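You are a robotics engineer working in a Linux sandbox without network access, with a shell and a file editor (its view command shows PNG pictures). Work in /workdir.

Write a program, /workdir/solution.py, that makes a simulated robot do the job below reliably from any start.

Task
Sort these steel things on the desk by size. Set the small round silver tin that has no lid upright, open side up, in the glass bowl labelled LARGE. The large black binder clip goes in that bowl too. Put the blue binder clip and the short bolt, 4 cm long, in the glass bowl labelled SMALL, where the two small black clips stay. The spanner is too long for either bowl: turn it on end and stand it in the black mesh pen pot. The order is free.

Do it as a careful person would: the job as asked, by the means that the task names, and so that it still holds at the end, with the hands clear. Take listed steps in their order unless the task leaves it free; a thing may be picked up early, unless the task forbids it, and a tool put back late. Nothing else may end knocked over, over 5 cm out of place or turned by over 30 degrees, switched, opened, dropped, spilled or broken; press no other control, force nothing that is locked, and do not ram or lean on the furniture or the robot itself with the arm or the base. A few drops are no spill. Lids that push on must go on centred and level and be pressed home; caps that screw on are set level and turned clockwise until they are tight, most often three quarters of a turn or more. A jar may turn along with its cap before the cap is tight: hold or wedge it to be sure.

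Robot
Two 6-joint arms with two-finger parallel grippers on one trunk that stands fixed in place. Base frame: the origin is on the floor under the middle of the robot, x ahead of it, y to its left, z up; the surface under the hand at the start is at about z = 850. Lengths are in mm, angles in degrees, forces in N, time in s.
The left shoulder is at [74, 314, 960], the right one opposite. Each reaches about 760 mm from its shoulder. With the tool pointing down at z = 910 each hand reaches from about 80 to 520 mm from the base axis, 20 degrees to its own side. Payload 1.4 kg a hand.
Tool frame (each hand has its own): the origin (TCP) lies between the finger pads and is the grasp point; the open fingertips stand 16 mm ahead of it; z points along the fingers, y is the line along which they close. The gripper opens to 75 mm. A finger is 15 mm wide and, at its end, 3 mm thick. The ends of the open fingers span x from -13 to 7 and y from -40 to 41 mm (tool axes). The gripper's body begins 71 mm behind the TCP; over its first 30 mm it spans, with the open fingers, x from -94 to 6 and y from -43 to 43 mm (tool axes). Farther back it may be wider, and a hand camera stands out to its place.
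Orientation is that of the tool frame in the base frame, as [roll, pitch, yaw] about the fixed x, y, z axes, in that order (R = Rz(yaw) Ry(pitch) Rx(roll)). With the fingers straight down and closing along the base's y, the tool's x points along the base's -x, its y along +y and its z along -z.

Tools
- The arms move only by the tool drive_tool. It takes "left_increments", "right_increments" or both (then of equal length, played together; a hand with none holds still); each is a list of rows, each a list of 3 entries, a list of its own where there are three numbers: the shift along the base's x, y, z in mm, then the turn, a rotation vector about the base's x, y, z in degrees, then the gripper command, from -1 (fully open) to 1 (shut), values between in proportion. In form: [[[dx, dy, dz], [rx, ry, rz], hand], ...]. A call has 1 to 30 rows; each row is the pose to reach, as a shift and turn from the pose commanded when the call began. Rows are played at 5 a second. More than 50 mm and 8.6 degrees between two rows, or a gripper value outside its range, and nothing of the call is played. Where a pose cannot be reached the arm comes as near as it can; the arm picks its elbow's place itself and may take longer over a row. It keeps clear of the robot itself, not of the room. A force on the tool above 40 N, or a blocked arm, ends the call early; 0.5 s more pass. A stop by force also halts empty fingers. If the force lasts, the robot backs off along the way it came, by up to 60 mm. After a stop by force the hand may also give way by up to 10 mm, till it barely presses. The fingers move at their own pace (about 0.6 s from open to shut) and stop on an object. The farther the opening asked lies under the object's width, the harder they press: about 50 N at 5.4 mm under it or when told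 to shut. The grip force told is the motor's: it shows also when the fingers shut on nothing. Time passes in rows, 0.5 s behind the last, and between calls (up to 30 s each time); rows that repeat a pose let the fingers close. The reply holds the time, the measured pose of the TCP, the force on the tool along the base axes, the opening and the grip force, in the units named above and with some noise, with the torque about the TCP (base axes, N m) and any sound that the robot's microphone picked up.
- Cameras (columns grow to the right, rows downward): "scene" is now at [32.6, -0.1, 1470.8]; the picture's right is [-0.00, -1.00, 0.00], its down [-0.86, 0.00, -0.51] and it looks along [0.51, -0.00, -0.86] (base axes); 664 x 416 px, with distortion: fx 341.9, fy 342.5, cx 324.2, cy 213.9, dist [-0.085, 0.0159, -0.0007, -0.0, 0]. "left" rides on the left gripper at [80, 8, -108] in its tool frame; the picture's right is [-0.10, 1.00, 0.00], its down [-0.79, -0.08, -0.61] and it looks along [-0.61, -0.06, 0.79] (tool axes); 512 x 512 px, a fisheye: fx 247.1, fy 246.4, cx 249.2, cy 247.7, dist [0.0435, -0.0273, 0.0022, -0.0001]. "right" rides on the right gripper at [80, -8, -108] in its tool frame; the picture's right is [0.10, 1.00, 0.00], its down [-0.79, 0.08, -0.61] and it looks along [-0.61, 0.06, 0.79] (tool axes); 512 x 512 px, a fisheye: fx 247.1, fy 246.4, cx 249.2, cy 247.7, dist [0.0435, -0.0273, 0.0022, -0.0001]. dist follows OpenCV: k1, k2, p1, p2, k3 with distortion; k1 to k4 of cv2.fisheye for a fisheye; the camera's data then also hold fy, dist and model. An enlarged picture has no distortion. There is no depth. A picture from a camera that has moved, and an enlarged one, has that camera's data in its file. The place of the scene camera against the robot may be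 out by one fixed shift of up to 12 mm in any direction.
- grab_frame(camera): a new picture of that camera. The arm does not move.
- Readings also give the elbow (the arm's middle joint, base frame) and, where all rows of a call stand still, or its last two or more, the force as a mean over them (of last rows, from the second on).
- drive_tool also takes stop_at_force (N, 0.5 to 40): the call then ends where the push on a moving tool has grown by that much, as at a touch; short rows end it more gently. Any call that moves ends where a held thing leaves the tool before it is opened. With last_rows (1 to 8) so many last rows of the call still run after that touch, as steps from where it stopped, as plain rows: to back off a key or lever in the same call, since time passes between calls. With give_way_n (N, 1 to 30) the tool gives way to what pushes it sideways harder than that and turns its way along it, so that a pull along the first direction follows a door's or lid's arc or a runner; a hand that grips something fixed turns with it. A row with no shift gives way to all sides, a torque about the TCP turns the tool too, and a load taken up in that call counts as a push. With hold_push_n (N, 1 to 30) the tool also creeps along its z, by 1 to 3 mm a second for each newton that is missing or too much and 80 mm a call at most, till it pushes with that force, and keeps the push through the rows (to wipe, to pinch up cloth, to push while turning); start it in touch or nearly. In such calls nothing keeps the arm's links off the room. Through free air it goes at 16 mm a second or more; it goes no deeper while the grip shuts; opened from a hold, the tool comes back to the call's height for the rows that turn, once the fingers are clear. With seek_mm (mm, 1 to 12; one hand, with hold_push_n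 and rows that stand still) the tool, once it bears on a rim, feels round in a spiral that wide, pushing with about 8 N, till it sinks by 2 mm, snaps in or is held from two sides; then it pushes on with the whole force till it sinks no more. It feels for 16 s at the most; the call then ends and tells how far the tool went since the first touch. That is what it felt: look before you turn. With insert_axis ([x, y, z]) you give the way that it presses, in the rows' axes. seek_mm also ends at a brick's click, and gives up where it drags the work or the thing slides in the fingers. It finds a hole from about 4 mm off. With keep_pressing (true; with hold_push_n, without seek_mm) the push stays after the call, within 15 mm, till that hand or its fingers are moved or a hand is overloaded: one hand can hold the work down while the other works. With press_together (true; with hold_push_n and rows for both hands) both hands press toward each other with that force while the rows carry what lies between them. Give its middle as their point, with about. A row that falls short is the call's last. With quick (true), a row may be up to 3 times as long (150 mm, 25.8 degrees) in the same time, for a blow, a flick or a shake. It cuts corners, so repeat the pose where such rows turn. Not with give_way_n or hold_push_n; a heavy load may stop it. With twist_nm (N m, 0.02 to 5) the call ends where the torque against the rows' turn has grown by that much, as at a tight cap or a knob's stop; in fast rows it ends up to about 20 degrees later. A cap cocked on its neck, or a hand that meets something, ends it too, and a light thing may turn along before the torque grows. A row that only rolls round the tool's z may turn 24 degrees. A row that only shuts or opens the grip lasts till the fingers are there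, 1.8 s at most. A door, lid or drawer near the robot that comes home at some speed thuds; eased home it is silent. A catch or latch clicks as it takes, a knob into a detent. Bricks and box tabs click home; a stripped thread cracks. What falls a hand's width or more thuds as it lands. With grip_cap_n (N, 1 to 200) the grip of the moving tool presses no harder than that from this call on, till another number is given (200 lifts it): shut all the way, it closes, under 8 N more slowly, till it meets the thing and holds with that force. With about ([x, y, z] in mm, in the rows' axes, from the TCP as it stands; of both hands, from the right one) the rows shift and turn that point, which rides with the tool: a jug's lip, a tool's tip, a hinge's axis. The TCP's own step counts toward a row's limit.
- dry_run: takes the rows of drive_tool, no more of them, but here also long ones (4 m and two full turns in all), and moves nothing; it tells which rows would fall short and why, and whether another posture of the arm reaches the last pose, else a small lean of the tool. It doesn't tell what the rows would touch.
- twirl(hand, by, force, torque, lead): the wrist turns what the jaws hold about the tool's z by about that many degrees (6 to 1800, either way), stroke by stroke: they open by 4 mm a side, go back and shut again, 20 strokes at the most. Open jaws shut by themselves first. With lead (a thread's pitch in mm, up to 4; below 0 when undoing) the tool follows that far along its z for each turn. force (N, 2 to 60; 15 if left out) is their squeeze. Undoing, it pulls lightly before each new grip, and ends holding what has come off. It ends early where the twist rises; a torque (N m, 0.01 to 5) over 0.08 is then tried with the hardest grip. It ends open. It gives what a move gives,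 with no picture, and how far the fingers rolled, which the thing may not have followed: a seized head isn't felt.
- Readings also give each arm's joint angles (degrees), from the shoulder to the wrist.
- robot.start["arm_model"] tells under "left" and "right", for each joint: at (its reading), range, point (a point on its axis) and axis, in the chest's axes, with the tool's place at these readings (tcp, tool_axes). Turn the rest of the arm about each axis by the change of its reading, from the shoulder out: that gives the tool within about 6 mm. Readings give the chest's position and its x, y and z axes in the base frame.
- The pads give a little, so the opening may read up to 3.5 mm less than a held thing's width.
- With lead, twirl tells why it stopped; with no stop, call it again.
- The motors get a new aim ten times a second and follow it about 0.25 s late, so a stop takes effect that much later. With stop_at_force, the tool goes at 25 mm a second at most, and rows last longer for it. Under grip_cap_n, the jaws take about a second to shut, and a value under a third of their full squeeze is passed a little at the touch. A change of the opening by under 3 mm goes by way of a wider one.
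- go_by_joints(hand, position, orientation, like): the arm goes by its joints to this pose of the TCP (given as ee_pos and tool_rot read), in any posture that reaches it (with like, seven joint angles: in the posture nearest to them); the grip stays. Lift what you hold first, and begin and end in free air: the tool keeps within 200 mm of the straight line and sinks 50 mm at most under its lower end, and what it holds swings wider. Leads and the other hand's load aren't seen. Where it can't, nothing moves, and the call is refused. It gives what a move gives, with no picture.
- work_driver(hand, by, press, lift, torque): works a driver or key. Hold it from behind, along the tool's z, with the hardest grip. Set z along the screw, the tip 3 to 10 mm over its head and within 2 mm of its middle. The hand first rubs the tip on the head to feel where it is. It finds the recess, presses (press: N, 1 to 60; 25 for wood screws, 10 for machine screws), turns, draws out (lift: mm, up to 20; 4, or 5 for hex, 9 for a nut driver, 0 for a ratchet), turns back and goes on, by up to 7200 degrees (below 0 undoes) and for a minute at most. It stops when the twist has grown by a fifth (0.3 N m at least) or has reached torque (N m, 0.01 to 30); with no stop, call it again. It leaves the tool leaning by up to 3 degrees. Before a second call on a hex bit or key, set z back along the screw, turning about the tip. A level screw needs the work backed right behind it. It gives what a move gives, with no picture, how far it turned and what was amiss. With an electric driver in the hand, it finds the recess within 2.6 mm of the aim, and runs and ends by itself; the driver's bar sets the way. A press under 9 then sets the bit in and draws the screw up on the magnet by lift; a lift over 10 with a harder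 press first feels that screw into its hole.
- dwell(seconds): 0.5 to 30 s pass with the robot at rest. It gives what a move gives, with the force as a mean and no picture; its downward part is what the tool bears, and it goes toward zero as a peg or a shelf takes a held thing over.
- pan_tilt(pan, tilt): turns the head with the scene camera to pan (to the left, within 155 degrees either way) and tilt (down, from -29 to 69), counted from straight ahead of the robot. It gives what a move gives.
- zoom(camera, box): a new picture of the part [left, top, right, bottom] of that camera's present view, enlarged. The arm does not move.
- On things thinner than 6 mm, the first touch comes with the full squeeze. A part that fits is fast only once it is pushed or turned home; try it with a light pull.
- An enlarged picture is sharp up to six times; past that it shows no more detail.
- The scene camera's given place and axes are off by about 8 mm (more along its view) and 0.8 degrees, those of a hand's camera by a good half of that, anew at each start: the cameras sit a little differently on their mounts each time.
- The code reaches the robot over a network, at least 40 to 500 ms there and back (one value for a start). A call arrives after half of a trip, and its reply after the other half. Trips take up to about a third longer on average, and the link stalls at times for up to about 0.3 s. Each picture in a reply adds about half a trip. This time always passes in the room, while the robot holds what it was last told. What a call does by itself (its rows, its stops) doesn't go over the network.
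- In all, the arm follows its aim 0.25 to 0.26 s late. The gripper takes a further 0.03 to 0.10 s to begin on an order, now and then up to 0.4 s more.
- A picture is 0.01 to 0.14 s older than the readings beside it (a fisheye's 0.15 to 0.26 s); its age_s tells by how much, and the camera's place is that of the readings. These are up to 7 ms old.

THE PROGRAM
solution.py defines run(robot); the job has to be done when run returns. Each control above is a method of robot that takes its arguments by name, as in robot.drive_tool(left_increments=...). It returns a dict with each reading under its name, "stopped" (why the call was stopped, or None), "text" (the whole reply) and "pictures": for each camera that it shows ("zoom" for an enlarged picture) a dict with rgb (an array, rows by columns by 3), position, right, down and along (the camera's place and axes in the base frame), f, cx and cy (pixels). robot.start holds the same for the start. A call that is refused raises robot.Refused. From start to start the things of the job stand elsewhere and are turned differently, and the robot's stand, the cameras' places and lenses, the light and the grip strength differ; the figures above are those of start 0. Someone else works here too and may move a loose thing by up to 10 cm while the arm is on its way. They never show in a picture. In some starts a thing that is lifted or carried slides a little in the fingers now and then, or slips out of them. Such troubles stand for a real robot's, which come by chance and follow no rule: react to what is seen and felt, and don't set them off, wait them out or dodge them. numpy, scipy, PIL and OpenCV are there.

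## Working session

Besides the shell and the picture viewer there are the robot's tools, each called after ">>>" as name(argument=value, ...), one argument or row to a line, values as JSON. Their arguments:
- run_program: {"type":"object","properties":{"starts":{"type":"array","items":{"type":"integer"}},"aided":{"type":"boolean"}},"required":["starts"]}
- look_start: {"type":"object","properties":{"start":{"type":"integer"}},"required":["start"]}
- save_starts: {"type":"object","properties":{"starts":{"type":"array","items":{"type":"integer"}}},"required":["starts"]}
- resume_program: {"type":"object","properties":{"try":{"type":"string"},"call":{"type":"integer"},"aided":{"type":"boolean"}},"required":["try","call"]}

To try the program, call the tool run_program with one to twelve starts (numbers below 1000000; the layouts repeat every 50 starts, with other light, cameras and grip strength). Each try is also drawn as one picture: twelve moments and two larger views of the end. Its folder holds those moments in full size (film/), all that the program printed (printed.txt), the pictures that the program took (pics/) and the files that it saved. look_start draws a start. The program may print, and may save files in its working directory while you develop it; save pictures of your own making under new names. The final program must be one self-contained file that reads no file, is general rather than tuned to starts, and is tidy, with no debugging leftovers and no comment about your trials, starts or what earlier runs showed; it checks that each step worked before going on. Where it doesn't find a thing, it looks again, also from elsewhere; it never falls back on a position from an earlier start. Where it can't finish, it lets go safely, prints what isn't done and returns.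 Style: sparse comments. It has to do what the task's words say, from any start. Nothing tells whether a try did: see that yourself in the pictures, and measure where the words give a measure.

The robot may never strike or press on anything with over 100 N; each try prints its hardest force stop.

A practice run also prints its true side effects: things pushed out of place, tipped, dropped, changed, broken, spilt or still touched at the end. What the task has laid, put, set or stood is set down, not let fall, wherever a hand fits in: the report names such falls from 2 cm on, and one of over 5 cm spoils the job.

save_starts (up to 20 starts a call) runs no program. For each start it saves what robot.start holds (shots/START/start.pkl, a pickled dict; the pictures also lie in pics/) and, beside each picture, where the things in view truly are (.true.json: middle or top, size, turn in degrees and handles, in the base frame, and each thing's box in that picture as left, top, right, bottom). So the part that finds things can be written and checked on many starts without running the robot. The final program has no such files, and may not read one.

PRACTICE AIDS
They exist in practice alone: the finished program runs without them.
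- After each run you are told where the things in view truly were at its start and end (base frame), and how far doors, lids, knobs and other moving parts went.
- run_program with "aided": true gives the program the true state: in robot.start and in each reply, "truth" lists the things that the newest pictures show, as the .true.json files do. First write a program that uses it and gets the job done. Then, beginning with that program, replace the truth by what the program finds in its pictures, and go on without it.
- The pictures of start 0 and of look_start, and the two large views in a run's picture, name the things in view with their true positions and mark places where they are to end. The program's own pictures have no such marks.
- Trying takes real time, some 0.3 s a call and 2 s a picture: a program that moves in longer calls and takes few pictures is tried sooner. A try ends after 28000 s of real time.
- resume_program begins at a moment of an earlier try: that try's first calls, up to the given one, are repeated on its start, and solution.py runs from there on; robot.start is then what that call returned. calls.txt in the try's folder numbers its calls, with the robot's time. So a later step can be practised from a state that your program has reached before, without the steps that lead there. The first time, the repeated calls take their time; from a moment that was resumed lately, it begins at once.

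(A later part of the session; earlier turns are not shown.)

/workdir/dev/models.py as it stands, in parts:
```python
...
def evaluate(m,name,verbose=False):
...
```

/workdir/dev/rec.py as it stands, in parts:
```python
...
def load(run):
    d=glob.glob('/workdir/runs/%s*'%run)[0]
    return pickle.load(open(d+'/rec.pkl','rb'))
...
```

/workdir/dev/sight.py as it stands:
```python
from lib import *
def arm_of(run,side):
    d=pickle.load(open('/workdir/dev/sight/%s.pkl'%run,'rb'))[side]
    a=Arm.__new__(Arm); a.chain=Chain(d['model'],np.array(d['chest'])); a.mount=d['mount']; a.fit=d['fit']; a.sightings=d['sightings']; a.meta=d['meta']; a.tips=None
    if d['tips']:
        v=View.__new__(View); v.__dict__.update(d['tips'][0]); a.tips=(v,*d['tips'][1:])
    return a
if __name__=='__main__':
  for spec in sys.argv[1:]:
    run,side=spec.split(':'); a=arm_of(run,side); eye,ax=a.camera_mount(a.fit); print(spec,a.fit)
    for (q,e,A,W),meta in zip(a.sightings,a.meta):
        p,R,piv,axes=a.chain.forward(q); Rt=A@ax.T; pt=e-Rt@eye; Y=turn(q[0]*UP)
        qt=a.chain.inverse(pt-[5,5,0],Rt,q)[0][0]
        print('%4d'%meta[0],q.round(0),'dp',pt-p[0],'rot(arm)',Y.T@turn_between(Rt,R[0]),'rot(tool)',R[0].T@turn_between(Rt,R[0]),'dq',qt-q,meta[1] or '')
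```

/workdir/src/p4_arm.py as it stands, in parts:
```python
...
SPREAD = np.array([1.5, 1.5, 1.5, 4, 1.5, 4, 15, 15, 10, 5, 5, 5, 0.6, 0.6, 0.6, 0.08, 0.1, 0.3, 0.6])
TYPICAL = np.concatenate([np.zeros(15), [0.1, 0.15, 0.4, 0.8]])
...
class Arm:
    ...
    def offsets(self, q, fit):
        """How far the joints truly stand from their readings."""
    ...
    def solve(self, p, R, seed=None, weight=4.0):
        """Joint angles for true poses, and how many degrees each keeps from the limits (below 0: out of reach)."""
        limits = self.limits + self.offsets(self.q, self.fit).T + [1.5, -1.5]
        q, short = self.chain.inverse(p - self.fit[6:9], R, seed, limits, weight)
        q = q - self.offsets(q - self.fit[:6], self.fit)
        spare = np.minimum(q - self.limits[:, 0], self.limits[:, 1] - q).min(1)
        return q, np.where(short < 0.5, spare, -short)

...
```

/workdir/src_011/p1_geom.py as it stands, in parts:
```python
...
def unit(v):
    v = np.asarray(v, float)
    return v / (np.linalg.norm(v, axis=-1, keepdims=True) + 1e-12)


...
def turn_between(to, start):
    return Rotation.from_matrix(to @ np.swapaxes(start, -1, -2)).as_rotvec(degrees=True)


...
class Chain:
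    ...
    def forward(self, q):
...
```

```bash
cd /workdir; cat >> dev/models2.py <<'E'
from models import *
class W(A):
    def __init__(s,z): s.spread=SPREAD.copy(); s.spread[1:3]=z; s.spread[3]=max(4,z)
class Rad(A):
    "radial shift"
    def __init__(s,z=15): s.spread=np.append(SPREAD,z); s.typical=np.append(TYPICAL,0)
    def poses(s,a,q,f):
        p,R=a.poses(q,f[:19]); t=np.radians(np.atleast_2d(q)[:,0]); return p+f[19]*np.column_stack([np.cos(t),np.sin(t),0*t]),R
class G(A):
    "gain errors on the joints"
    def __init__(s,z=0.03): s.spread=np.append(SPREAD,[z*100]*6); s.typical=np.append(TYPICAL,[0]*6)
    def poses(s,a,q,f):
        q=np.atleast_2d(q); p,R=a.chain.forward(q+a.offsets(q,f[:19])+f[19:25]/100*(q-[10,35,55,60,90,0]))[:2]; return p+f[6:9],R
class L(A):
    "link lengths"
    def __init__(s,z=8): s.spread=np.append(SPREAD,[z]*3); s.typical=np.append(TYPICAL,[0]*3)
    def poses(s,a,q,f):
        q=np.atleast_2d(q); p,R,piv,ax=a.chain.forward(q+a.offsets(q,f[:19]))
        return p+f[6:9]+f[19]*unit(piv[:,2]-piv[:,1])+f[20]*unit(piv[:,3]-piv[:,2])+f[21]*R[:,:,2],R
if __name__=='__main__':
    for spec in sys.argv[1:]: evaluate(eval(spec),spec,spec.endswith(' '))
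E
export OMP_NUM_THREADS=1 OPENBLAS_NUM_THREADS=1; time ( (python3 dev/models2.py 'W(6) ' 'Rad()' > /tmp/m1.txt &  python3 dev/models2.py 'G() ' 'L()' > /tmp/m2.txt; wait) ); cat /tmp/m1.txt /tmp/m2.txt | cut -c1-230
```

```text
15_start103 left 126 5.1 [-0.5  0.  -0.   3.1 -1.   3.4 -2.4 13.8  1.6 -1.5  3.6  1.4  0.2  0.2 -0.2  0.  -0.   0.6  0.3]
15_start103 right 87 5.4 [ 0.1 -0.2 -1.3  5.5 -0.4 -6.8  3.7 12.1 -5.4  1.1  3.9 -1.  -0.  -0.5 -0.1  0.1  0.   0.2  1.2]
16_start108 left 94 4.2 [ -0.7   1.5  -3.4  -2.8  -0.6   4.5 -43.6  -1.8   0.9  -0.5   2.9   3.2   0.2   0.   -0.4   0.    0.1   0.4   0.8]
16_start108 right 138 7.3 [ 0.9  0.8 -2.9  4.4  1.7  2.  -8.2 -5.  -4.5 -1.  -4.2 -0.   0.2  0.2 -0.2  0.   0.1  0.4  1. ]
16_start112 left 65 3.0 [  0.2   0.1  -2.1  -3.5  -1.5   0.7 -10.   -4.8   1.   -0.4   6.3  -4.4   0.1  -0.1  -0.5   0.1   0.1   0.4   0.9]
16_start112 right 67 3.8 [-0.6  0.9 -1.6  2.7  1.4  2.5  7.1 -4.3  1.1 -2.7  1.   2.   0.1 -0.4 -0.3  0.   0.1  0.4  0.5]
17_start115 left 67 3.0 [ 0.5  1.  -1.9  3.5  0.6 -1.5 -8.8  8.8  2.3  5.1  0.8 -5.4 -0.  -0.1 -0.3  0.   0.1  0.6  0.5]
17_start115 right 51 3.7 [ -0.1  -0.4  -0.2   1.9   0.8   0.4 -14.5   7.6   3.4  -1.4  -2.2  -1.3   0.2  -0.2  -0.3   0.1   0.    0.5   0.8]
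018_start20 left 60 2.9 [ -0.4  -0.5  -0.2   1.4  -0.5  -2.4 -10.4   5.9   3.8   5.6   3.1   2.8   0.1   0.8   0.    0.1   0.1   0.7   1. ]
018_start20 right 69 4.9 [  0.5   0.2  -1.1  -1.2   0.9   2.7 -22.    5.3   2.3  -4.2   5.6   4.1  -0.3  -0.3  -0.1   0.    0.1   0.4   1. ]
018_start21 left 58 2.5 [  0.7  -0.9   0.3  -1.    1.8   1.9 -24.3  -4.4   4.4   1.    0.9  -1.9  -0.5   0.1  -0.3   0.1   0.1   0.5   0.8]
018_start21 right 58 4.9 [ -0.4   0.7  -1.3   2.2  -0.8   1.2 -17.2  -7.1   4.4  -4.5   1.2   7.6   0.5  -0.2   0.    0.    0.1   0.5   0.9]
018_start22 left 49 2.3 [ -0.8   1.6  -1.4  -2.8  -2.6  -1.4 -10.    6.8   7.    2.1  -2.4   3.6  -0.4  -0.5  -0.3  -0.    0.1   0.5   0.1]
018_start22 right 207 7.0 [  0.4   0.6  -5.8  10.1   1.5  -1.5  27.8   8.8 -20.6   2.8   3.2   2.4  -0.1  -0.1  -0.4   0.    0.1   0.4   0.7]
018_start23 left 43 3.1 [ -0.9  -0.4  -0.6  -1.3  -0.    0.1 -17.7  -3.7   3.6  -1.3  -2.9   3.9  -0.2  -0.3  -0.1   0.1   0.2   0.4   0.1]
018_start23 right 41 2.2 [ 0.8 -1.6  0.4 -0.8 -0.6  0.3 -6.8 -4.9 -1.9 -2.  -1.3  0.2  0.3  0.  -0.2  0.1  0.   0.5  0.8]
018_start24 left 51 4.3 [  0.2   0.9  -1.   -1.7  -0.4  -1.3 -18.8   8.8   7.6  -4.6   1.5   4.6   0.   -0.3  -0.6   0.    0.1   0.1   0.5]
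018_start24 right 47 2.9 [ 0.5 -0.1 -0.3  0.1  1.3 -2.7 -7.6  7.5  7.5  2.5 -7.6 -2.  -0.2 -0.4 -0.1  0.1  0.1  0.5  1.4]
018_start25 left 67 4.7 [-0.4  0.4 -2.1  4.7 -1.3  3.2  0.2  1.5 -2.5  7.4  7.5 -0.7 -0.3 -0.3 -0.2  0.1  0.1  0.1  0.7]
018_start25 right 72 2.9 [-1.2  0.1 -0.6  1.1 -3.5  0.7 -9.7 -5.7  0.9 -2.6  0.8 -3.4  0.4 -0.8 -0.2  0.   0.1  0.4  0.1]
W(6)  cost 1517 [126, 87, 94, 138, 65, 67, 67, 51, 60, 69, 58, 58, 49, 207, 43, 41, 51, 47, 67, 72] err [1.86, 3.73, 5.36, 7.28]
Rad() cost 1432 [126, 76, 96, 121, 65, 67, 67, 51, 59, 69, 58, 58, 49, 153, 41, 39, 50, 47, 68, 72] err [1.81, 3.71, 5.2, 6.63]
15_start103 left 124 5.0 [-0.5  0.1 -0.1  3.8 -1.   3.4 -1.5 13.4 -0.2 -1.6  3.6  1.7  0.2  0.2 -0.1  0.  -0.   0.3  0.6  0.1  0.5 -0.3 -1.1  0.3  0. ]
15_start103 right 69 5.0 [ 0.3  1.1 -1.4  4.  -0.3 -6.9 -1.5 10.6  2.9  0.5  3.7 -0.9 -0.  -0.5  0.1  0.1  0.1  0.5  0.7 -2.1 -1.3 -0.6  0.5 -0.6  0.1]
16_start108 left 92 4.2 [ -0.6   1.3  -2.   -3.3  -0.6   4.5 -43.8  -1.1   3.1  -0.5   2.8   3.1   0.2  -0.   -0.5   0.   -0.    0.3   0.9  -0.2  -0.9  -1.   -0.9  -0.    0. ]
16_start108 right 119 6.7 [  1.    1.1  -1.7   2.8   1.6   1.8 -11.3  -5.    3.2  -0.9  -4.2   0.2   0.2   0.2  -0.2   0.    0.1   0.4   0.6  -1.8  -1.1  -1.   -0.4  -0.8  -0.1]
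16_start112 left 61 3.0 [  0.2   0.1  -1.4  -4.4  -1.5   0.7 -10.9  -4.6   4.1  -0.3   6.3  -4.7   0.1  -0.   -0.5   0.1   0.2   0.5   0.9  -0.2  -0.9  -0.5   0.5   0.1  -0.2]
16_start112 right 66 2.6 [-0.6  0.8 -1.3  2.6  1.4  2.5  6.6 -4.9  2.2 -2.7  1.1  1.9  0.1 -0.3 -0.3  0.   0.   0.4  0.8 -0.4 -0.3 -0.4 -0.2  0.3 -0.1]
17_start115 left 64 3.0 [ 0.5  0.9 -1.4  3.4  0.6 -1.5 -8.   8.5  1.9  5.1  0.8 -5.4 -0.1 -0.1 -0.3  0.   0.   0.6  0.9  0.1  0.1 -0.3 -0.3  0.6 -0.2]
17_start115 right 49 4.0 [ -0.1   0.1  -0.2   1.6   0.8   0.3 -13.9   7.9   3.7  -1.4  -2.1  -1.2   0.2  -0.2  -0.2   0.    0.1   0.5   0.9   0.1   0.5  -0.5  -0.1   0.    0. ]
018_start20 left 55 3.0 [-0.5 -0.3  0.3  1.4 -0.4 -2.4 -7.8  5.3  2.4  5.7  3.2  3.1  0.1  0.8  0.  -0.   0.1  0.5  1.   0.7  1.  -0.7 -0.6  0.  -0.2]
018_start20 right 67 4.5 [  0.4   0.1  -0.4  -1.4   0.8   2.6 -20.4   6.    1.9  -4.1   5.7   4.3  -0.2  -0.3  -0.1  -0.    0.1   0.4   0.9   0.4   0.4  -0.6  -0.2  -0.1  -0.2]
018_start21 left 54 4.4 [  0.8   0.3   0.2  -1.9   1.8   1.8 -26.8  -3.9   9.2   0.8   0.9  -2.   -0.5   0.1  -0.3   0.    0.1   0.7   0.8  -0.7   0.   -0.2   0.7  -0.1   0.1]
018_start21 right 54 5.2 [ -0.4   0.1  -0.1   1.9  -0.7   1.3 -14.9  -6.8   3.5  -4.5   1.2   7.6   0.5  -0.1  -0.1   0.    0.1   0.4   0.9   0.7  -0.1  -0.9  -0.6   0.   -0. ]
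018_start22 left 40 2.1 [ -0.8   0.8  -0.8  -3.7  -2.6  -1.4 -10.6   6.6   9.4   2.3  -2.1   2.8  -0.3  -0.4  -0.3   0.1   0.1   0.7   0.9  -0.2  -1.3  -0.3   0.7   1.4  -0.4]
018_start22 right 177 6.3 [ 0.6  2.5 -4.6  8.4  1.5 -1.5 21.9  6.2 -8.5  2.6  3.4  2.8 -0.1 -0.1 -0.3 -0.   0.1  0.1  0.6 -1.8 -1.1 -1.4 -1.3 -0.2 -0.1]
018_start23 left 41 3.3 [ -0.9  -0.7  -0.3  -1.6  -0.    0.1 -17.5  -3.8   4.2  -1.4  -2.9   3.7  -0.2  -0.3  -0.1   0.1   0.2   0.4   0.9   0.2  -0.3  -0.    0.5   1.2   0.1]
018_start23 right 34 2.2 [ 0.9 -0.1 -0.1 -1.6 -0.6  0.2 -9.4 -5.8  3.  -1.8 -1.3 -0.2  0.3 -0.  -0.1  0.   0.1  0.6  0.9 -1.3 -0.1 -0.6  0.2 -0.  -0. ]
018_start24 left 48 4.2 [  0.3   0.4  -0.5  -2.8  -0.4  -1.3 -19.2   9.6  10.9  -4.5   1.5   4.1   0.   -0.2  -0.6   0.1   0.1   0.4   0.8  -0.1  -1.2  -0.2   1.1   0.5  -0. ]
018_start24 right 45 2.9 [ 0.5 -0.4  0.3 -0.3  1.2 -2.7 -7.   7.5  8.6  2.6 -7.5 -1.8 -0.2 -0.5 -0.1  0.1  0.2  0.5  0.8  0.1 -0.5 -0.7 -0.1 -0.8 -0.1]
018_start25 left 62 4.9 [-0.4  0.  -1.   3.3 -1.4  3.1 -0.7  1.3  1.9  7.2  7.3 -1.  -0.3 -0.3 -0.2  0.1  0.1  0.4  0.9 -0.2 -0.8 -0.4  1.5  0.5  0.1]
018_start25 right 66 3.2 [-1.2 -0.2  0.5 -0.  -3.4  0.8 -9.4 -6.2  4.2 -2.7  0.6 -4.   0.3 -0.8 -0.2  0.   0.1  0.4  0.9  0.1 -1.5 -1.1  0.8  1.1 -0.1]
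G()  cost 1388 [124, 69, 92, 119, 61, 66, 64, 49, 55, 67, 54, 54, 40, 177, 41, 34, 48, 45, 62, 66] err [1.79, 3.64, 5.01, 6.69]
L() cost 1373 [121, 72, 84, 120, 58, 64, 65, 50, 59, 65, 57, 55, 45, 150, 43, 35, 50, 45, 65, 71] err [1.81, 3.46, 5.58, 6.87]
real	0m17.072s
user	0m30.591s
sys	0m0.128s
```

```bash
cd /workdir; cat > dev/models3.py <<'E'
from models import *
class E(A):
    "the shift is made by the joints"
    def __init__(s,lam,w=200,it=1,rot=0): s.lam=lam; s.w=w; s.it=it; s.rot=rot; s.spread=np.append(SPREAD,[8,8,6]); s.typical=np.append(TYPICAL,[0,0,0]); s.spread[6:9]=25
    def joints(s,a,q,f):
        q=np.atleast_2d(q); q=q+a.offsets(q,f[:19]); goal=None
        for _ in range(s.it):
            at,tool,piv,axes=a.chain.forward(q); J=np.concatenate([np.cross(axes,at[:,None]-piv),s.w*axes],2)
            if goal is None: goal=at+f[6:9],tool
            e=np.hstack([goal[0]-at,s.w*np.radians(turn_between(goal[1],tool))])
            q=q+np.degrees(np.linalg.solve(J@J.transpose(0,2,1)+s.lam**2*np.eye(6),J@e[...,None])[...,0])
        return q
    def poses(s,a,q,f):
        p,R=a.chain.forward(s.joints(a,q,f))[:2]; return p+f[19:22],R
if __name__=='__main__':
    for spec in sys.argv[1:]: evaluate(eval(spec),spec,spec.endswith(' '))
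E
export OMP_NUM_THREADS=1 OPENBLAS_NUM_THREADS=1; time ( (python3 dev/models3.py 'E(5)' 'E(15) ' 'E(30)' 'E(50)' > /tmp/m1.txt &  python3 dev/models3.py 'E(15,it=3)' 'E(30,it=3)' 'E(50,it=3)' > /tmp/m2.txt; wait) ); cat /tmp/m1.txt /tmp/m2.txt | cut -c1-230
```

```text
E(5) cost 1251 [100, 58, 61, 119, 50, 65, 63, 48, 59, 66, 58, 55, 47, 86, 44, 41, 51, 45, 64, 71] err [1.57, 2.99, 4.51, 7.4]
15_start103 left 103 4.6 [ -0.2   0.1   0.7   2.6  -1.    3.5  20.   16.   -5.7  -1.6   3.4   1.3   0.1   0.2  -0.3   0.   -0.    0.7   0.4 -19.8  -0.6  11.4]
15_start103 right 72 4.0 [  0.1  -0.9   0.4   4.7  -0.4  -6.7  23.    9.8  -8.8   0.2   4.1  -1.7   0.   -0.4  -0.2   0.1  -0.    0.3   1.2 -15.    3.1   7. ]
16_start108 left 77 4.5 [ -0.5   1.1  -0.8  -5.3  -0.7   4.7 -29.5   2.1   3.5  -0.3   2.5   2.5   0.1  -0.1  -0.4  -0.    0.1   0.2   0.9 -12.7  -1.7   4.9]
16_start108 right 141 6.7 [  0.8  -1.1   0.3   2.    1.6   1.8 -21.5  -4.2  -0.5  -0.9  -4.1   0.7   0.3   0.2  -0.3   0.1   0.1   0.4   1.1  14.6   1.4  -0.8]
16_start112 left 58 2.8 [  0.3   0.2  -1.1  -4.4  -1.5   0.7 -22.4  -2.9   0.6  -0.3   6.   -4.2  -0.   -0.2  -0.6   0.    0.1   0.2   1.   12.7  -1.1   3.5]
16_start112 right 67 2.7 [-0.6  0.5 -1.1  2.6  1.4  2.5  1.  -8.2 -0.9 -2.6  1.   1.9  0.1 -0.4 -0.3  0.   0.1  0.4  0.5  6.8  3.8  1.6]
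17_start115 left 68 3.1 [  0.6   0.8  -1.2   3.2   0.6  -1.5   3.7   5.9   3.1   5.    0.7  -5.5  -0.1  -0.1  -0.3   0.1   0.    0.7   0.5 -11.5   3.4   0.3]
17_start115 right 51 3.7 [ -0.1  -0.4  -0.2   1.6   0.8   0.4 -12.7   3.8   2.9  -1.3  -2.1  -1.    0.2  -0.2  -0.2   0.1   0.1   0.5   0.9  -2.2   3.9   1.2]
018_start20 left 59 2.9 [ -0.4  -0.4  -0.    1.   -0.5  -2.4 -13.1   4.    3.3   5.7   3.1   2.9   0.1   0.8   0.    0.1   0.1   0.7   1.    2.3   2.4   1.9]
018_start20 right 68 4.5 [  0.5   0.1  -0.7  -1.7   0.8   2.6 -17.4   5.3   3.8  -4.1   5.8   4.3  -0.2  -0.3  -0.1   0.    0.1   0.6   1.   -4.7   0.2  -0.9]
018_start21 left 54 2.2 [  0.7  -0.9   0.4  -1.5   1.8   1.8 -17.3   5.    5.9   1.    0.7  -1.6  -0.6   0.1  -0.3   0.1   0.1   0.5   0.9  -7.5  -9.4  -0.3]
018_start21 right 51 4.8 [ -0.4   0.5  -0.9   1.7  -0.8   1.1 -17.8  -3.2   4.6  -4.4   1.3   7.8   0.6  -0.2   0.    0.    0.2   0.5   1.1   0.9  -3.5   0.4]
018_start22 left 43 2.3 [ -0.8   1.   -1.   -3.1  -2.6  -1.4 -15.3   7.6   4.2   2.2  -2.4   3.6  -0.4  -0.6  -0.3  -0.    0.1   0.3   0.2   5.9  -0.6   2.5]
018_start22 right 124 3.8 [ 0.3  0.1  0.4  5.7  1.5 -1.6 24.7 10.1 -5.   2.1  3.1  2.2 -0.2  0.  -0.3  0.  -0.1  0.8  0.7  6.7 -0.3  5.5]
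018_start23 left 42 3.4 [ -0.9  -0.3  -0.6  -1.5  -0.    0.1 -13.2  -2.    1.7  -1.3  -2.9   4.   -0.2  -0.3  -0.1   0.1   0.2   0.4   0.1  -4.9  -2.    2.5]
018_start23 right 40 2.4 [  0.8  -1.5   0.2  -1.1  -0.6   0.3 -11.6  -2.6  -2.9  -1.9  -1.4   0.2   0.2  -0.   -0.2   0.1   0.1   0.4   0.8   4.5  -2.    1.5]
018_start24 left 48 4.1 [  0.2   0.6  -0.6  -2.   -0.4  -1.3 -14.1   5.    5.4  -4.6   1.4   4.9   0.   -0.3  -0.6   0.    0.1   0.1   0.6  -4.4   3.6   1.6]
018_start24 right 47 2.9 [ 0.5 -0.1 -0.2  0.   1.3 -2.7 -3.6  6.7  7.6  2.4 -7.7 -2.  -0.2 -0.4 -0.1  0.1  0.1  0.6  1.4 -3.7  1.2  0.7]
018_start25 left 61 4.8 [ -0.4   0.4  -1.6   3.6  -1.4   3.1 -16.6  10.3  -0.5   7.3   7.3  -0.7  -0.3  -0.2  -0.2   0.    0.2   0.3   0.6  16.4  -8.8   0.9]
018_start25 right 68 2.8 [ -1.1  -0.   -0.3   0.6  -3.4   0.8 -10.4 -12.   -4.1  -2.6   0.5  -3.6   0.3  -0.8  -0.2   0.    0.2   0.2   0.1   1.2   5.7   6.3]
E(15)  cost 1341 [103, 72, 77, 141, 58, 67, 68, 51, 59, 68, 54, 51, 43, 124, 42, 40, 48, 47, 61, 68] err [1.63, 2.93, 4.52, 6.74]
E(30) cost 1474 [119, 84, 98, 132, 65, 68, 68, 53, 59, 72, 59, 56, 45, 178, 41, 41, 50, 47, 66, 72] err [1.77, 3.34, 4.8, 7.21]
E(50) cost 1485 [124, 83, 97, 132, 65, 68, 68, 53, 59, 71, 60, 57, 45, 183, 42, 41, 50, 48, 67, 72] err [1.82, 3.38, 5.03, 7.18]
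E(15,it=3) cost 1484 [119, 82, 94, 139, 66, 67, 67, 51, 59, 69, 58, 58, 49, 184, 43, 41, 51, 47, 68, 72] err [1.75, 3.26, 4.85, 7.25]
E(30,it=3) cost 1485 [119, 83, 100, 135, 66, 67, 68, 52, 59, 70, 57, 56, 46, 187, 43, 41, 49, 47, 67, 72] err [1.76, 3.45, 4.82, 7.37]
E(50,it=3) cost 1488 [120, 85, 98, 134, 65, 67, 68, 53, 59, 72, 59, 56, 45, 189, 41, 42, 50, 47, 66, 72] err [1.78, 3.5, 4.89, 7.26]
real	0m59.310s
user	1m53.410s
sys	0m0.075s
```

```bash
cd /workdir; cat > dev/models4.py <<'E'
from models import *
class F(A):
    def __init__(s,lam,w=200,at=0,z=1.5,m=8): s.lam=lam; s.w=w; s.at=at; s.spread=np.append(SPREAD,[m,m,6]); s.typical=np.append(TYPICAL,[0,0,0]); s.spread[6:9]=25,15,10; s.spread[1:3]=z
    def step(s,a,q,f):
        at,tool,piv,axes=a.chain.forward(q); J=np.concatenate([np.cross(axes,at[:,None]-piv),s.w*axes],2)
        return np.degrees(np.linalg.solve(J@J.transpose(0,2,1)+s.lam**2*np.eye(6),J[...,:3]@f[6:9,None])[...,0])
    def joints(s,a,q,f):
        q=np.atleast_2d(q); o=a.offsets(q,f[:19])
        if s.at==0: return q+o+s.step(a,q,f)
        d=s.step(a,q+o,f)
        if s.at==2:
            for _ in range(4): d=(d+s.step(a,q+o+d,f))/2
        return q+o+d
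    def poses(s,a,q,f):
        p,R=a.chain.forward(s.joints(a,q,f))[:2]; return p+f[19:22],R
if __name__=='__main__':
    for spec in sys.argv[1:]: evaluate(eval(spec),spec,spec.endswith(' '))
E
export OMP_NUM_THREADS=1 OPENBLAS_NUM_THREADS=1; time ( (python3 dev/models4.py 'F(0.1)' 'F(5) ' 'F(10)' 'F(0.1,at=1)' > /tmp/m1.txt &  python3 dev/models4.py 'F(8,at=1)' 'F(10,at=2)' 'F(20,at=2)' > /tmp/m2.txt; wait) ); cat /tmp/m1.txt /tmp/m2.txt | cut -c1-230
```

```text
F(0.1) cost 1268 [105, 58, 64, 117, 52, 65, 63, 48, 59, 67, 59, 56, 48, 89, 44, 41, 52, 46, 66, 71] err [1.62, 3.06, 4.5, 7.44]
15_start103 left 104 4.8 [ -0.2   0.1   0.6   2.5  -0.8   3.5  19.   10.9  -5.5  -1.6   3.4   1.2   0.1   0.3  -0.3   0.    0.    0.6   0.3 -19.3   4.5  10.7]
15_start103 right 59 2.5 [ -0.1  -1.3   0.8   4.1  -0.5  -6.7  21.1  16.1  -4.5   0.2   3.8  -1.5  -0.1  -0.4  -0.3   0.1   0.1   0.3   1.1 -12.6  -1.8   2.9]
16_start108 left 63 6.3 [ -0.4   1.1  -0.7  -4.9  -0.6   4.7 -20.3   4.5   4.9  -0.7   2.7   2.6   0.2   0.1  -0.5  -0.    0.1   0.4   0.8 -20.6  -4.2   3.8]
16_start108 right 117 7.4 [  0.8  -0.9   0.5   2.3   1.6   1.8 -13.1  -2.5   1.1  -0.9  -4.2   0.    0.2   0.2  -0.2   0.    0.1   0.4   1.1   8.6   0.1  -0.5]
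16_start112 left 51 2.6 [  0.4  -0.4  -0.7  -4.1  -1.4   0.8 -13.7  -6.4  -0.3  -0.6   6.2  -4.1   0.1  -0.1  -0.7   0.1   0.1   0.2   1.    5.9   2.6   3.4]
16_start112 right 66 3.2 [-0.6  0.3 -0.5  2.1  1.5  2.5  6.  -4.8  3.3 -2.7  1.   1.9  0.1 -0.3 -0.2  0.   0.1  0.5  0.5  2.7 -0.  -0.9]
17_start115 left 63 3.1 [  0.5   0.9  -1.    2.7   0.6  -1.5 -12.1   0.5   3.2   5.    0.7  -5.5  -0.   -0.1  -0.3   0.    0.1   0.6   0.5   3.9   8.1   1.6]
17_start115 right 48 3.5 [ 0.  -0.4  0.2  1.5  0.8  0.5 -9.7  4.5  2.8 -1.4 -2.  -1.3  0.3 -0.2 -0.3  0.1  0.   0.5  0.9 -4.3  2.6  1.8]
018_start20 left 59 2.9 [-0.4 -0.5  0.1  1.  -0.5 -2.5 -9.3  4.2  3.2  5.5  3.2  2.8  0.1  0.8 -0.   0.1  0.1  0.7  1.  -0.9  1.8  2.3]
018_start20 right 67 4.7 [  0.6  -0.   -0.6  -1.4   0.9   2.6 -13.5   9.4   4.3  -4.    5.6   3.9  -0.3  -0.3  -0.    0.    0.1   0.5   1.   -7.   -3.9  -1.3]
018_start21 left 58 3.2 [  0.8  -0.8   0.5  -1.3   1.8   1.8 -10.3   1.5   6.8   1.    0.9  -2.   -0.5   0.1  -0.3   0.1   0.1   0.5   0.8 -13.8  -5.9  -1. ]
018_start21 right 55 5.7 [ -0.4   0.4  -0.6   1.8  -0.8   1.1 -11.2  -3.7   4.7  -4.6   1.2   7.5   0.5  -0.2   0.1   0.    0.1   0.5   1.   -4.8  -3.2   0.5]
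018_start22 left 47 2.3 [-0.8  1.1 -0.5 -3.2 -2.6 -1.4 -9.7  5.   5.9  2.  -2.4  3.6 -0.4 -0.5 -0.3 -0.   0.   0.5  0.1  1.   1.8  1.7]
018_start22 right 90 3.7 [ 0.2 -0.7 -0.3  5.9  1.4 -1.6 23.5  8.3 -9.1  2.4  3.2  2.5 -0.1  0.  -0.3  0.   0.1  0.7  0.6  8.   2.2  4.4]
018_start23 left 44 3.3 [-0.9 -0.4 -0.5 -1.4 -0.   0.1 -9.8 -1.4  3.2 -1.3 -2.9  3.8 -0.2 -0.3 -0.1  0.1  0.2  0.4  0.1 -7.8 -2.2  1. ]
018_start23 right 41 2.3 [ 0.8 -1.5  0.5 -1.1 -0.6  0.3 -7.7 -3.2 -0.3 -2.  -1.3  0.2  0.2 -0.  -0.2  0.1  0.   0.5  0.8  1.  -1.3 -0.1]
018_start24 left 51 4.0 [  0.2   0.4  -0.4  -1.8  -0.4  -1.3 -10.3   0.9   6.   -4.7   1.5   4.9   0.1  -0.3  -0.6   0.    0.    0.1   0.6  -7.3   7.1   1. ]
018_start24 right 46 2.9 [ 0.6 -0.4  0.1 -0.1  1.3 -2.7 -9.  -0.6  3.5  2.3 -7.6 -1.8 -0.2 -0.4 -0.1  0.1  0.2  0.6  1.4  2.4  8.3  4.4]
018_start25 left 65 4.6 [ -0.4   0.5  -1.5   3.8  -1.3   3.1 -10.3   7.4   0.3   7.2   7.5  -0.5  -0.3  -0.2  -0.3   0.    0.1   0.3   0.6  10.4  -6.1   0.6]
018_start25 right 70 3.3 [-1.2  0.1 -0.3  0.8 -3.5  0.8 -8.7 -0.7 -0.3 -2.7  0.8 -3.5  0.4 -0.8 -0.2  0.   0.1  0.4  0.1 -0.4 -5.2  2.4]
F(5)  cost 1263 [104, 59, 63, 117, 51, 66, 63, 48, 59, 67, 58, 55, 47, 90, 44, 41, 51, 46, 65, 70] err [1.62, 3.04, 4.63, 7.35]
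F(10) cost 1270 [105, 64, 64, 121, 51, 67, 63, 48, 58, 67, 56, 52, 44, 101, 43, 40, 50, 46, 62, 69] err [1.6, 2.95, 4.58, 7.06]
F(0.1,at=1) cost 1261 [101, 58, 63, 118, 51, 65, 63, 49, 59, 67, 59, 56, 48, 85, 44, 41, 52, 46, 65, 71] err [1.61, 3.02, 4.49, 7.48]
F(8,at=1) cost 1258 [100, 61, 61, 120, 50, 66, 63, 48, 59, 66, 57, 54, 46, 90, 43, 40, 51, 46, 67, 70] err [1.61, 2.97, 4.53, 7.26]
F(10,at=2) cost 1519 [110, 87, 99, 139, 66, 68, 68, 52, 60, 71, 60, 59, 49, 210, 42, 42, 51, 47, 68, 72] err [1.84, 3.73, 5.33, 7.28]
F(20,at=2) cost 1500 [116, 86, 98, 135, 66, 68, 68, 53, 60, 72, 59, 57, 46, 198, 41, 42, 50, 47, 67, 72] err [1.83, 3.62, 5.18, 7.32]
real	1m32.793s
user	2m27.434s
sys	0m0.104s
```

```bash
cd /workdir; cat > dev/models5.py <<'E'
from models import *
REF=np.array([0,27,93,60,90,0.])
class H(A):
    def __init__(s,lam=5,extra=0.01,sel=(1,1,1,1,1,1),k=1.0,z=1.5,give=0): s.lam=lam; s.w=200; s.sel=np.array(sel); s.k=k; s.give=give; s.spread=np.append(SPREAD,[extra]*3); s.typical=np.append(TYPICAL,[0,0,0]); s.spread[1:3]=z
    def shift(s,a,f):
        at,tool,piv,axes=a.chain.forward(REF); d=(a.offsets(REF[None],f[:19])[0] if s.give else f[:6])
        return f[19:22]-s.k*np.radians(d*s.sel)@np.cross(axes[0],at-piv[0])
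    def joints(s,a,q,f):
        q=np.atleast_2d(q); at,tool,piv,axes=a.chain.forward(q); J=np.concatenate([np.cross(axes,at[:,None]-piv),s.w*axes],2)
        return q+a.offsets(q,f[:19])+np.degrees(np.linalg.solve(J@J.transpose(0,2,1)+s.lam**2*np.eye(6),J[...,:3]@s.shift(a,f)[:,None])[...,0])
    def poses(s,a,q,f):
        p,R=a.chain.forward(s.joints(a,q,f))[:2]; return p+f[6:9],R
if __name__=='__main__':
    for spec in sys.argv[1:]: evaluate(eval(spec),spec,spec.endswith(' '))
E
export OMP_NUM_THREADS=1 OPENBLAS_NUM_THREADS=1; time ( (python3 dev/models5.py 'H() ' 'H(sel=(0,0,0,1,1,1))' 'H(give=1)' 'H(k=0.8)' 'H(k=1.2)' > /tmp/m1.txt &  python3 dev/models5.py 'H(extra=5) ' 'H(extra=5,sel=(0,0,0,1,1,1))' 'H(extra=5,z=0.7)' > /tmp/m2.txt; wait) ); cat /tmp/m1.txt /tmp/m2.txt | cut -c1-230; for r in 018_start20 018_start21 018_start23 018_start24 018_start25 015_start103 016_start108 016_start112 017_start115; do echo $r $(grep -m1 survey runs/$r/dev.txt | cut -c1-90); done
```

```text
15_start103 left 109 5.1 [ -0.2  -0.3   0.9   2.5  -0.9   3.7 -15.2  11.2   5.   -1.7   3.9   1.4   0.1   0.3  -0.1   0.   -0.    0.6   0.3   0.    0.   -0. ]
15_start103 right 61 2.4 [ -0.1  -1.2   1.    4.3  -0.4  -6.8 -14.1   9.7   3.7   0.2   4.   -1.5  -0.1  -0.4  -0.2   0.1  -0.    0.3   1.2   0.    0.    0. ]
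16_start108 left 62 4.8 [ -0.4   1.   -0.5  -4.9  -0.6   4.8 -18.9  -2.1   0.7  -0.7   2.9   2.6   0.2   0.   -0.4  -0.    0.    0.5   0.8   0.    0.   -0. ]
16_start108 right 121 7.5 [  1.   -0.7   0.9   2.6   1.7   1.8 -19.2  -1.7   2.3  -0.9  -4.2  -0.2   0.2   0.2  -0.1   0.   -0.    0.4   1.1   0.    0.    0. ]
16_start112 left 62 2.9 [  0.2   0.1   0.5  -4.4  -1.5   0.3   7.1 -11.   -0.9  -0.6   5.7  -4.3   0.1  -0.1  -0.9   0.   -0.1   0.4   1.    0.   -0.    0. ]
16_start112 right 68 2.7 [ -0.6   0.4  -0.3   2.1   1.4   2.6   0.8 -10.2   3.5  -2.7   0.9   1.9   0.1  -0.3  -0.3   0.    0.    0.4   0.6   0.   -0.    0. ]
17_start115 left 64 3.1 [  0.6   0.7  -0.6   2.7   0.6  -1.5 -16.5   8.5   5.3   5.    0.7  -5.6  -0.1  -0.1  -0.3   0.    0.    0.7   0.5   0.    0.    0. ]
17_start115 right 51 3.6 [ -0.   -0.3   0.4   1.5   0.8   0.4 -22.3   5.1   6.2  -1.4  -2.2  -1.5   0.3  -0.2  -0.3   0.1  -0.    0.5   0.8   0.   -0.    0. ]
018_start20 left 60 3.0 [ -0.4  -0.4  -0.2   1.3  -0.5  -2.4 -14.5   8.9   8.    5.6   3.1   2.7   0.1   0.8   0.    0.1   0.1   0.7   1.   -0.   -0.    0. ]
018_start20 right 67 4.9 [  0.5   0.   -0.4  -1.7   0.9   2.6 -12.1   8.    3.8  -4.1   5.6   4.   -0.3  -0.3  -0.    0.    0.1   0.5   1.    0.    0.    0. ]
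018_start21 left 58 2.9 [  0.8  -0.7   0.3  -1.2   1.9   1.8 -19.9  -4.8   7.7   1.    1.   -2.   -0.5   0.1  -0.3   0.1   0.1   0.5   0.8  -0.    0.    0. ]
018_start21 right 59 4.5 [ -0.4   0.6  -0.7   2.   -0.8   1.1 -21.8  -6.    5.6  -4.6   1.2   7.4   0.5  -0.2   0.1   0.    0.1   0.5   0.9   0.    0.    0. ]
018_start22 left 47 2.3 [-0.8  1.1 -0.1 -3.4 -2.6 -1.3  4.7  5.  -0.2  2.  -2.5  3.6 -0.4 -0.5 -0.2 -0.   0.   0.5  0.2  0.  -0.   0. ]
018_start22 right 99 3.9 [ 0.3 -0.5  0.   5.7  1.5 -2.2  7.9  5.7  3.5  2.5  4.7  2.6 -0.1 -0.   0.3  0.   0.   0.7  0.6 -0.   0.   0. ]
018_start23 left 43 3.2 [-0.9 -0.3 -0.3 -1.5 -0.   0.1 -9.3  1.4  6.2 -1.3 -2.9  3.8 -0.2 -0.3 -0.1  0.1  0.1  0.4  0.1  0.   0.   0. ]
018_start23 right 41 2.4 [ 0.8 -1.3  0.5 -1.2 -0.6  0.2 -3.1  1.7  4.9 -2.  -1.3  0.2  0.2 -0.  -0.2  0.1  0.   0.5  0.8 -0.   0.   0. ]
018_start24 left 50 4.0 [ 0.2  0.6 -0.3 -1.9 -0.4 -1.3 -9.2  6.9  3.8 -4.7  1.4  4.8  0.1 -0.3 -0.6  0.   0.   0.1  0.6  0.  -0.   0. ]
018_start24 right 47 2.9 [ 0.5  0.  -0.4  0.1  1.2 -2.7 -6.   4.9  9.1  2.6 -7.6 -2.  -0.2 -0.4 -0.1  0.   0.1  0.6  1.4 -0.   0.   0. ]
018_start25 left 70 4.5 [-0.3  0.2 -1.8  4.5 -1.3  3.2 -8.9 -2.6  6.6  7.3  7.3 -0.6 -0.3 -0.2 -0.2  0.1  0.1  0.2  0.7 -0.  -0.   0. ]
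018_start25 right 72 2.8 [-1.2  0.1 -1.1  1.1 -3.5  0.7 -8.4 -2.3  5.  -2.7  0.8 -3.4  0.4 -0.8 -0.2  0.   0.2  0.3  0.1 -0.  -0.  -0. ]
H()  cost 1312 [109, 61, 62, 121, 62, 68, 64, 51, 60, 67, 58, 59, 47, 99, 43, 41, 50, 47, 70, 72] err [1.59, 2.94, 4.42, 7.49]
H(sel=(0,0,0,1,1,1)) cost 1316 [110, 61, 61, 120, 61, 67, 65, 51, 60, 68, 58, 59, 51, 93, 43, 41, 51, 46, 75, 75] err [1.62, 2.89, 4.31, 7.45]
H(give=1) cost 1330 [112, 63, 62, 121, 62, 68, 66, 50, 60, 68, 58, 61, 47, 102, 43, 41, 50, 46, 77, 74] err [1.55, 2.93, 4.22, 7.46]
H(k=0.8) cost 1318 [111, 63, 62, 122, 59, 68, 65, 51, 60, 67, 58, 59, 47, 104, 43, 41, 50, 47, 70, 73] err [1.63, 2.94, 4.38, 7.51]
H(k=1.2) cost 1314 [107, 60, 63, 121, 66, 68, 64, 51, 60, 67, 58, 59, 47, 97, 44, 41, 51, 47, 71, 72] err [1.59, 2.94, 4.34, 7.46]
15_start103 left 103 4.6 [ -0.2  -0.    0.7   2.5  -0.8   3.5 -19.1   5.6  10.6  -1.6   3.5   1.3   0.1   0.3  -0.2   0.    0.    0.6   0.3   4.5   5.8  -5.8]
15_start103 right 58 2.4 [ -0.1  -1.3   0.9   4.2  -0.5  -6.8 -14.7   1.9   5.8   0.2   3.9  -1.5  -0.1  -0.4  -0.3   0.1   0.    0.3   1.1   2.4   8.1  -0.5]
16_start108 left 61 4.7 [ -0.5   1.1  -0.6  -4.9  -0.6   4.7 -20.2  -4.2   2.8  -0.7   2.8   2.7   0.2   0.   -0.4  -0.    0.    0.4   0.8   1.9   2.   -1.7]
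16_start108 right 120 7.5 [  0.9  -0.8   0.4   2.7   1.7   1.8 -18.8  -4.2   2.9  -0.9  -4.3  -0.2   0.2   0.2  -0.1   0.    0.1   0.4   1.1   2.4   2.9   1.3]
16_start112 left 53 2.7 [ 0.4 -0.3 -0.4 -4.2 -1.4  0.7  6.8 -1.   2.  -0.6  6.1 -4.1  0.1 -0.1 -0.7  0.1  0.1  0.3  1.   5.4 -9.8  1.3]
16_start112 right 67 2.6 [-0.6  0.4 -0.3  2.   1.4  2.5  1.4 -5.7  1.1 -2.7  0.9  1.9  0.1 -0.3 -0.3  0.   0.   0.5  0.5  0.1 -4.6  2.7]
17_start115 left 64 3.1 [  0.6   0.7  -0.7   2.7   0.6  -1.5 -16.3   7.7   4.3   5.    0.7  -5.6  -0.1  -0.1  -0.3   0.    0.    0.6   0.5   0.7   0.8   1.6]
17_start115 right 50 3.6 [ -0.   -0.4   0.3   1.5   0.8   0.4 -22.    6.6   4.4  -1.4  -2.1  -1.4   0.3  -0.2  -0.3   0.1   0.    0.5   0.8   0.8  -1.5   2.8]
018_start20 left 60 3.0 [ -0.4  -0.4  -0.3   1.3  -0.5  -2.4 -11.5   8.5   7.2   5.6   3.1   2.7   0.1   0.8   0.    0.1   0.1   0.7   1.   -2.6   0.3   1.2]
018_start20 right 67 4.9 [  0.5   0.   -0.5  -1.6   0.9   2.6 -11.5   5.9   2.9  -4.1   5.6   4.   -0.3  -0.3  -0.    0.    0.1   0.5   1.   -0.3   2.1   1.1]
018_start21 left 57 3.2 [  0.8  -0.7   0.4  -1.2   1.9   1.8 -17.8  -5.6   4.8   1.    1.   -2.   -0.5   0.1  -0.3   0.1   0.1   0.5   0.8  -2.3   0.7   2.8]
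018_start21 right 58 4.5 [ -0.4   0.5  -0.8   2.   -0.8   1.1 -22.1  -7.3   4.7  -4.6   1.2   7.4   0.5  -0.2   0.1   0.    0.1   0.5   0.9   0.8   1.4   1.4]
018_start22 left 47 2.3 [-0.8  1.1 -0.3 -3.3 -2.6 -1.3  4.2  4.9 -0.4  2.  -2.4  3.6 -0.4 -0.5 -0.2 -0.   0.   0.5  0.2  1.3  0.1  0.8]
018_start22 right 89 3.7 [ 0.2 -0.7 -0.2  5.9  1.4 -1.6  7.8  2.2  4.9  2.4  3.3  2.5 -0.1  0.  -0.3  0.   0.1  0.7  0.6  1.2  4.4 -0.6]
018_start23 left 43 3.2 [ -0.9  -0.4  -0.4  -1.5  -0.    0.1 -10.    0.9   5.1  -1.3  -2.9   3.9  -0.2  -0.3  -0.1   0.1   0.1   0.4   0.1   1.1   0.5   1.4]
018_start23 right 41 2.4 [ 0.8 -1.4  0.5 -1.1 -0.6  0.2 -1.8 -0.   3.5 -2.  -1.3  0.2  0.2 -0.  -0.2  0.1  0.   0.5  0.8 -1.1  1.8  1.6]
018_start24 left 50 4.0 [ 0.2  0.6 -0.4 -1.9 -0.4 -1.3 -8.8  7.9  3.1 -4.7  1.5  4.8  0.1 -0.3 -0.6  0.   0.   0.1  0.6  0.2 -1.   1.1]
018_start24 right 46 2.9 [ 0.6 -0.4 -0.1 -0.2  1.3 -2.7 -0.9  8.2 10.6  2.3 -7.6 -1.8 -0.2 -0.4 -0.1  0.1  0.2  0.5  1.4 -4.1 -2.9 -0. ]
018_start25 left 67 4.4 [ -0.4   0.3  -1.4   4.1  -1.3   3.1  -9.9   7.4   4.7   7.1   7.5  -0.6  -0.2  -0.2  -0.3   0.    0.1   0.3   0.7   0.8 -10.4   1.4]
018_start25 right 71 2.8 [-1.2  0.1 -0.6  0.8 -3.5  0.7 -4.4 -3.   5.5 -2.7  0.8 -3.5  0.4 -0.8 -0.2  0.   0.2  0.3  0.1 -5.4  0.8 -1.6]
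H(extra=5)  cost 1275 [103, 58, 61, 120, 53, 67, 64, 50, 60, 67, 57, 58, 47, 89, 43, 41, 50, 46, 67, 71] err [1.57, 2.9, 4.38, 7.52]
H(extra=5,sel=(0,0,0,1,1,1)) cost 1275 [103, 59, 61, 120, 52, 66, 65, 50, 60, 67, 57, 59, 47, 89, 43, 41, 50, 45, 68, 72] err [1.59, 2.87, 4.33, 7.51]
H(extra=5,z=0.7) cost 1283 [103, 59, 62, 121, 54, 67, 65, 51, 60, 67, 58, 59, 47, 89, 43, 42, 51, 46, 68, 71] err [1.55, 2.86, 4.2, 7.52]
018_start20 #13 survey {'left': [498.0, 202.0], 'right': [522.0, -108.0], 'pot': [520.0, 23.0]} {'tin
018_start21 #13 survey {'left': [586.0, 167.0], 'right': [571.0, -165.0], 'pot': [581.0, -5.0]} {'tin
018_start23 #13 survey {'left': [498.0, 266.0], 'right': [557.0, -180.0], 'pot': [573.0, -33.0]} {'ti
018_start24 #13 survey {'left': [599.0, 112.0], 'right': [595.0, -220.0], 'pot': [607.0, -74.0]} {'ti
018_start25 #13 survey {'left': [574.0, 301.0], 'right': [535.0, -102.0], 'pot': [519.0, 50.0]} {'tin
015_start103 #13 survey {'left': [579.0, 166.0], 'right': [565.0, -240.0], 'pot': [608.0, 16.0]} {'tin
016_start108 #13 survey {'left': [581.0, 261.0], 'right': [625.0, -198.0], 'pot': [566.0, 41.0]} {'tin
016_start112 #13 survey {'left': [584.0, 218.0], 'right': [659.0, -276.0], 'pot': [518.0, 11.0]} {'tin
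017_start115 #13 survey {'left': [550.0, 172.0], 'right': [595.0, -230.0], 'pot': [597.0, -66.0]} {'ti
real	1m10.154s
user	1m54.451s
sys	0m0.128s
```

```bash
cd /workdir; cat > dev/stall2.py <<'E'
from models5 import *
for run,side in (('018_start22','right'),('015_start103','left'),('015_start103','right'),('017_start115','left'),('016_start108','left'),('016_start108','right'),('018_start25','left')):
    a=arm_of(run,side); b=np.load('/workdir/dev/aims/%s.npy'%run); b=b[(b[:,1]==(side=='left'))&(b[:,2]>0)]
    d=b[:,12]-b[:,6]; stall=(d<-2.4)&(b[:,12]>70)&(np.abs(b[:,19])+np.abs(b[:,18])>2)
    for lam in (0.1,8,15):
        m=H(lam=lam,z=0.7); x,c=fit(m,a,len(a.sightings),np.zeros(len(m.spread))); f=m.typical+x*m.spread
        t=m.joints(a,b[:,9:15],f)
        print(run,side,lam,round(c),'shift',m.shift(a,f),'true wrist at stalls',np.percentile(t[stall,3],(0,25,50,75,100)) if stall.any() else '', 'else max',np.sort(t[d>-1,3])[-3:],'elbow min true',t[:,2].min().round(1))
    if stall.any() and run<'018_start23' and side=='right':
        m=H(lam=0.1,z=0.7); x,c=fit(m,a,len(a.sightings),np.zeros(len(m.spread))); f=m.typical+x*m.spread; t=m.joints(a,b[:,9:15],f)
        for r,tt in list(zip(b[stall],t[stall]))[:14]: print('    ',int(r[0]),r[9:15],(r[12]-r[6]).round(1),tt)
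E
OMP_NUM_THREADS=1 python3 dev/stall2.py
```

```text
018_start22 right 0.1 97 shift [22.7  4.4 -7.7] true wrist at stalls [90.1 90.8 91.3 91.7 92.4] else max [91.1 91.1 91.2] elbow min true 4.3
018_start22 right 8 104 shift [23.9  4.  -5.9] true wrist at stalls [89.9 90.3 90.9 91.4 91.7] else max [90.6 90.7 90.9] elbow min true 5.8
018_start22 right 15 138 shift [25.1  3.4 -6.7] true wrist at stalls [87.4 88.4 89.2 89.6 90.6] else max [88.8 88.9 90.4] elbow min true 10.7
     174 [-7.7 48.  32.8 76.9 94.7 56.8] -2.6 [-6.6 59.4 13.7 91.  96.5 55.4]
     178 [-7.6 55.9 34.9 75.4 95.1 56.5] -4.2 [-6.5 67.7 14.5 90.3 96.7 55.1]
     181 [-7.6 58.3 31.1 73.6 95.1 57.5] -8.3 [-6.5 72.4  6.  91.  96.8 56. ]
     182 [-7.6 58.2 32.2 74.7 95.2 57.6] -11.5 [-6.5 71.6  8.4 91.4 96.9 56.2]
     183 [-7.6 58.  32.5 75.2 95.2 57.8] -12.3 [-6.5 71.2  9.2 91.7 96.9 56.4]
     184 [-7.7 58.3 31.4 75.2 95.2 57.7] -12.3 [-6.6 72.2  6.6 92.4 96.9 56.3]
     185 [-7.7 57.3 34.6 76.4 95.2 57.8] -11.1 [-6.6 69.4 13.5 91.7 96.8 56.3]
     186 [-7.6 57.3 36.3 76.6 95.2 57.6] -9.0 [-6.5 68.7 16.4 91.2 96.8 56.1]
     187 [-7.7 57.6 37.7 76.3 95.2 57.6] -5.7 [-6.6 68.5 18.9 90.4 96.8 56.2]
     202 [-7.6 49.8 30.7 76.3 95.5 57.4] -2.6 [-6.5 62.5  8.9 91.9 97.2 56. ]
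     211 [ 11.9  54.8  30.3  73.5  92.4 -67.6] -2.7 [ 12.1  69.5   4.3  91.2  93.8 -69.9]
     213 [ 12.   53.6  31.5  74.6  92.6 -67.6] -2.7 [ 12.2  67.4   7.3  91.3  94.  -69.9]
     216 [ 12.1  54.4  33.2  74.7  92.7 -67.7] -2.6 [ 12.3  67.4  10.7  90.6  94.1 -70. ]
     217 [ 12.   56.5  33.8  74.7  92.6 -66.9] -2.7 [ 12.2  69.5  10.9  90.8  94.1 -69.2]
015_start103 left 0.1 109 shift [14.5  4.  -0.5] true wrist at stalls [89.9 90.1 90.3 90.5 91.3] else max [88.9 89.7 90.2] elbow min true 11.8
015_start103 left 8 110 shift [15.   4.   0.1] true wrist at stalls [89.6 90.1 90.3 90.4 90.5] else max [89.  89.7 90.4] elbow min true 13.8
015_start103 left 15 116 shift [14.6  3.8 -0.5] true wrist at stalls [87.6 88.8 89.4 89.6 89.7] else max [88.7 89.1 90.3] elbow min true 18.8
015_start103 right 0.1 61 shift [20.3  4.4 -5.5] true wrist at stalls [90.2 90.4 90.4 90.5 91.3] else max [87.8 88.  89.1] elbow min true 4.2
015_start103 right 8 64 shift [21.2  4.1 -5. ] true wrist at stalls [90.4 90.5 90.6 90.6 90.6] else max [87.5 87.5 87.8] elbow min true 6.8
015_start103 right 15 76 shift [20.3  3.6 -6.9] true wrist at stalls [87.6 89.7 89.8 89.9 90.1] else max [84.7 86.1 87.4] elbow min true 14.2
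     306 [ 22.6  33.2  55.6  83.8 101.  -75.4] -2.6 [ 22.   38.9  48.1  90.4 100.4 -82.7]
     315 [ 21.8  35.1  50.   83.1 100.2 -59.5] -3.5 [ 21.2  41.4  41.5  90.2  99.5 -66.7]
     316 [ 21.9  40.9  50.1  82.6 100.3 -58.8] -4.9 [ 21.4  47.6  40.4  90.5  99.7 -66.1]
     338 [ 21.5  39.2  50.4  82.8 100.1 -57.8] -3.7 [ 21.   45.7  41.   90.4  99.5 -65. ]
     465 [  2.8  46.6  32.5  78.6 111.3  66.5] -4.2 [  3.2  57.7  14.   91.3 110.8  60.1]
017_start115 left 0.1 64 shift [ 9.5  0.4 -0.2] true wrist at stalls [90.3 90.3 90.3 90.3 90.3] else max [89.9 90.  90.3] elbow min true 16.7
017_start115 left 8 66 shift [ 9.7  0.6 -0.4] true wrist at stalls [90.1 90.1 90.1 90.1 90.1] else max [89.8 89.9 90.3] elbow min true 18.9
017_start115 left 15 68 shift [ 8.3  0.7 -2.5] true wrist at stalls [89.2 89.2 89.2 89.2 89.2] else max [89.3 89.6 89.8] elbow min true 23.5
016_start108 left 0.1 63 shift [-20.6   3.    8. ] true wrist at stalls  else max [81.7 81.9 82.3] elbow min true 47.6
016_start108 left 8 62 shift [-22.9   2.8   6.2] true wrist at stalls  else max [81.1 81.2 81.7] elbow min true 48.8
016_start108 left 15 82 shift [-27.8   2.3   1.7] true wrist at stalls  else max [79.9 79.9 80.4] elbow min true 49.8
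016_start108 right 0.1 122 shift [13.8 -1.8 -2.7] true wrist at stalls  else max [81.7 82.  89.9] elbow min true 12.5
016_start108 right 8 122 shift [14.7 -2.  -2.2] true wrist at stalls  else max [81.3 81.4 90.1] elbow min true 14.3
016_start108 right 15 127 shift [14.2 -2.2 -3.1] true wrist at stalls  else max [79.7 79.7 90.3] elbow min true 19.1
018_start25 left 0.1 71 shift [11.8  4.4 -6.5] true wrist at stalls  else max [85.1 85.8 89.7] elbow min true 19.3
018_start25 left 8 73 shift [11.2  4.3 -7.3] true wrist at stalls  else max [84.7 85.4 89.6] elbow min true 21.8
018_start25 left 15 75 shift [  8.1   4.1 -10.5] true wrist at stalls  else max [83.3 83.9 88.7] elbow min true 27.6
```

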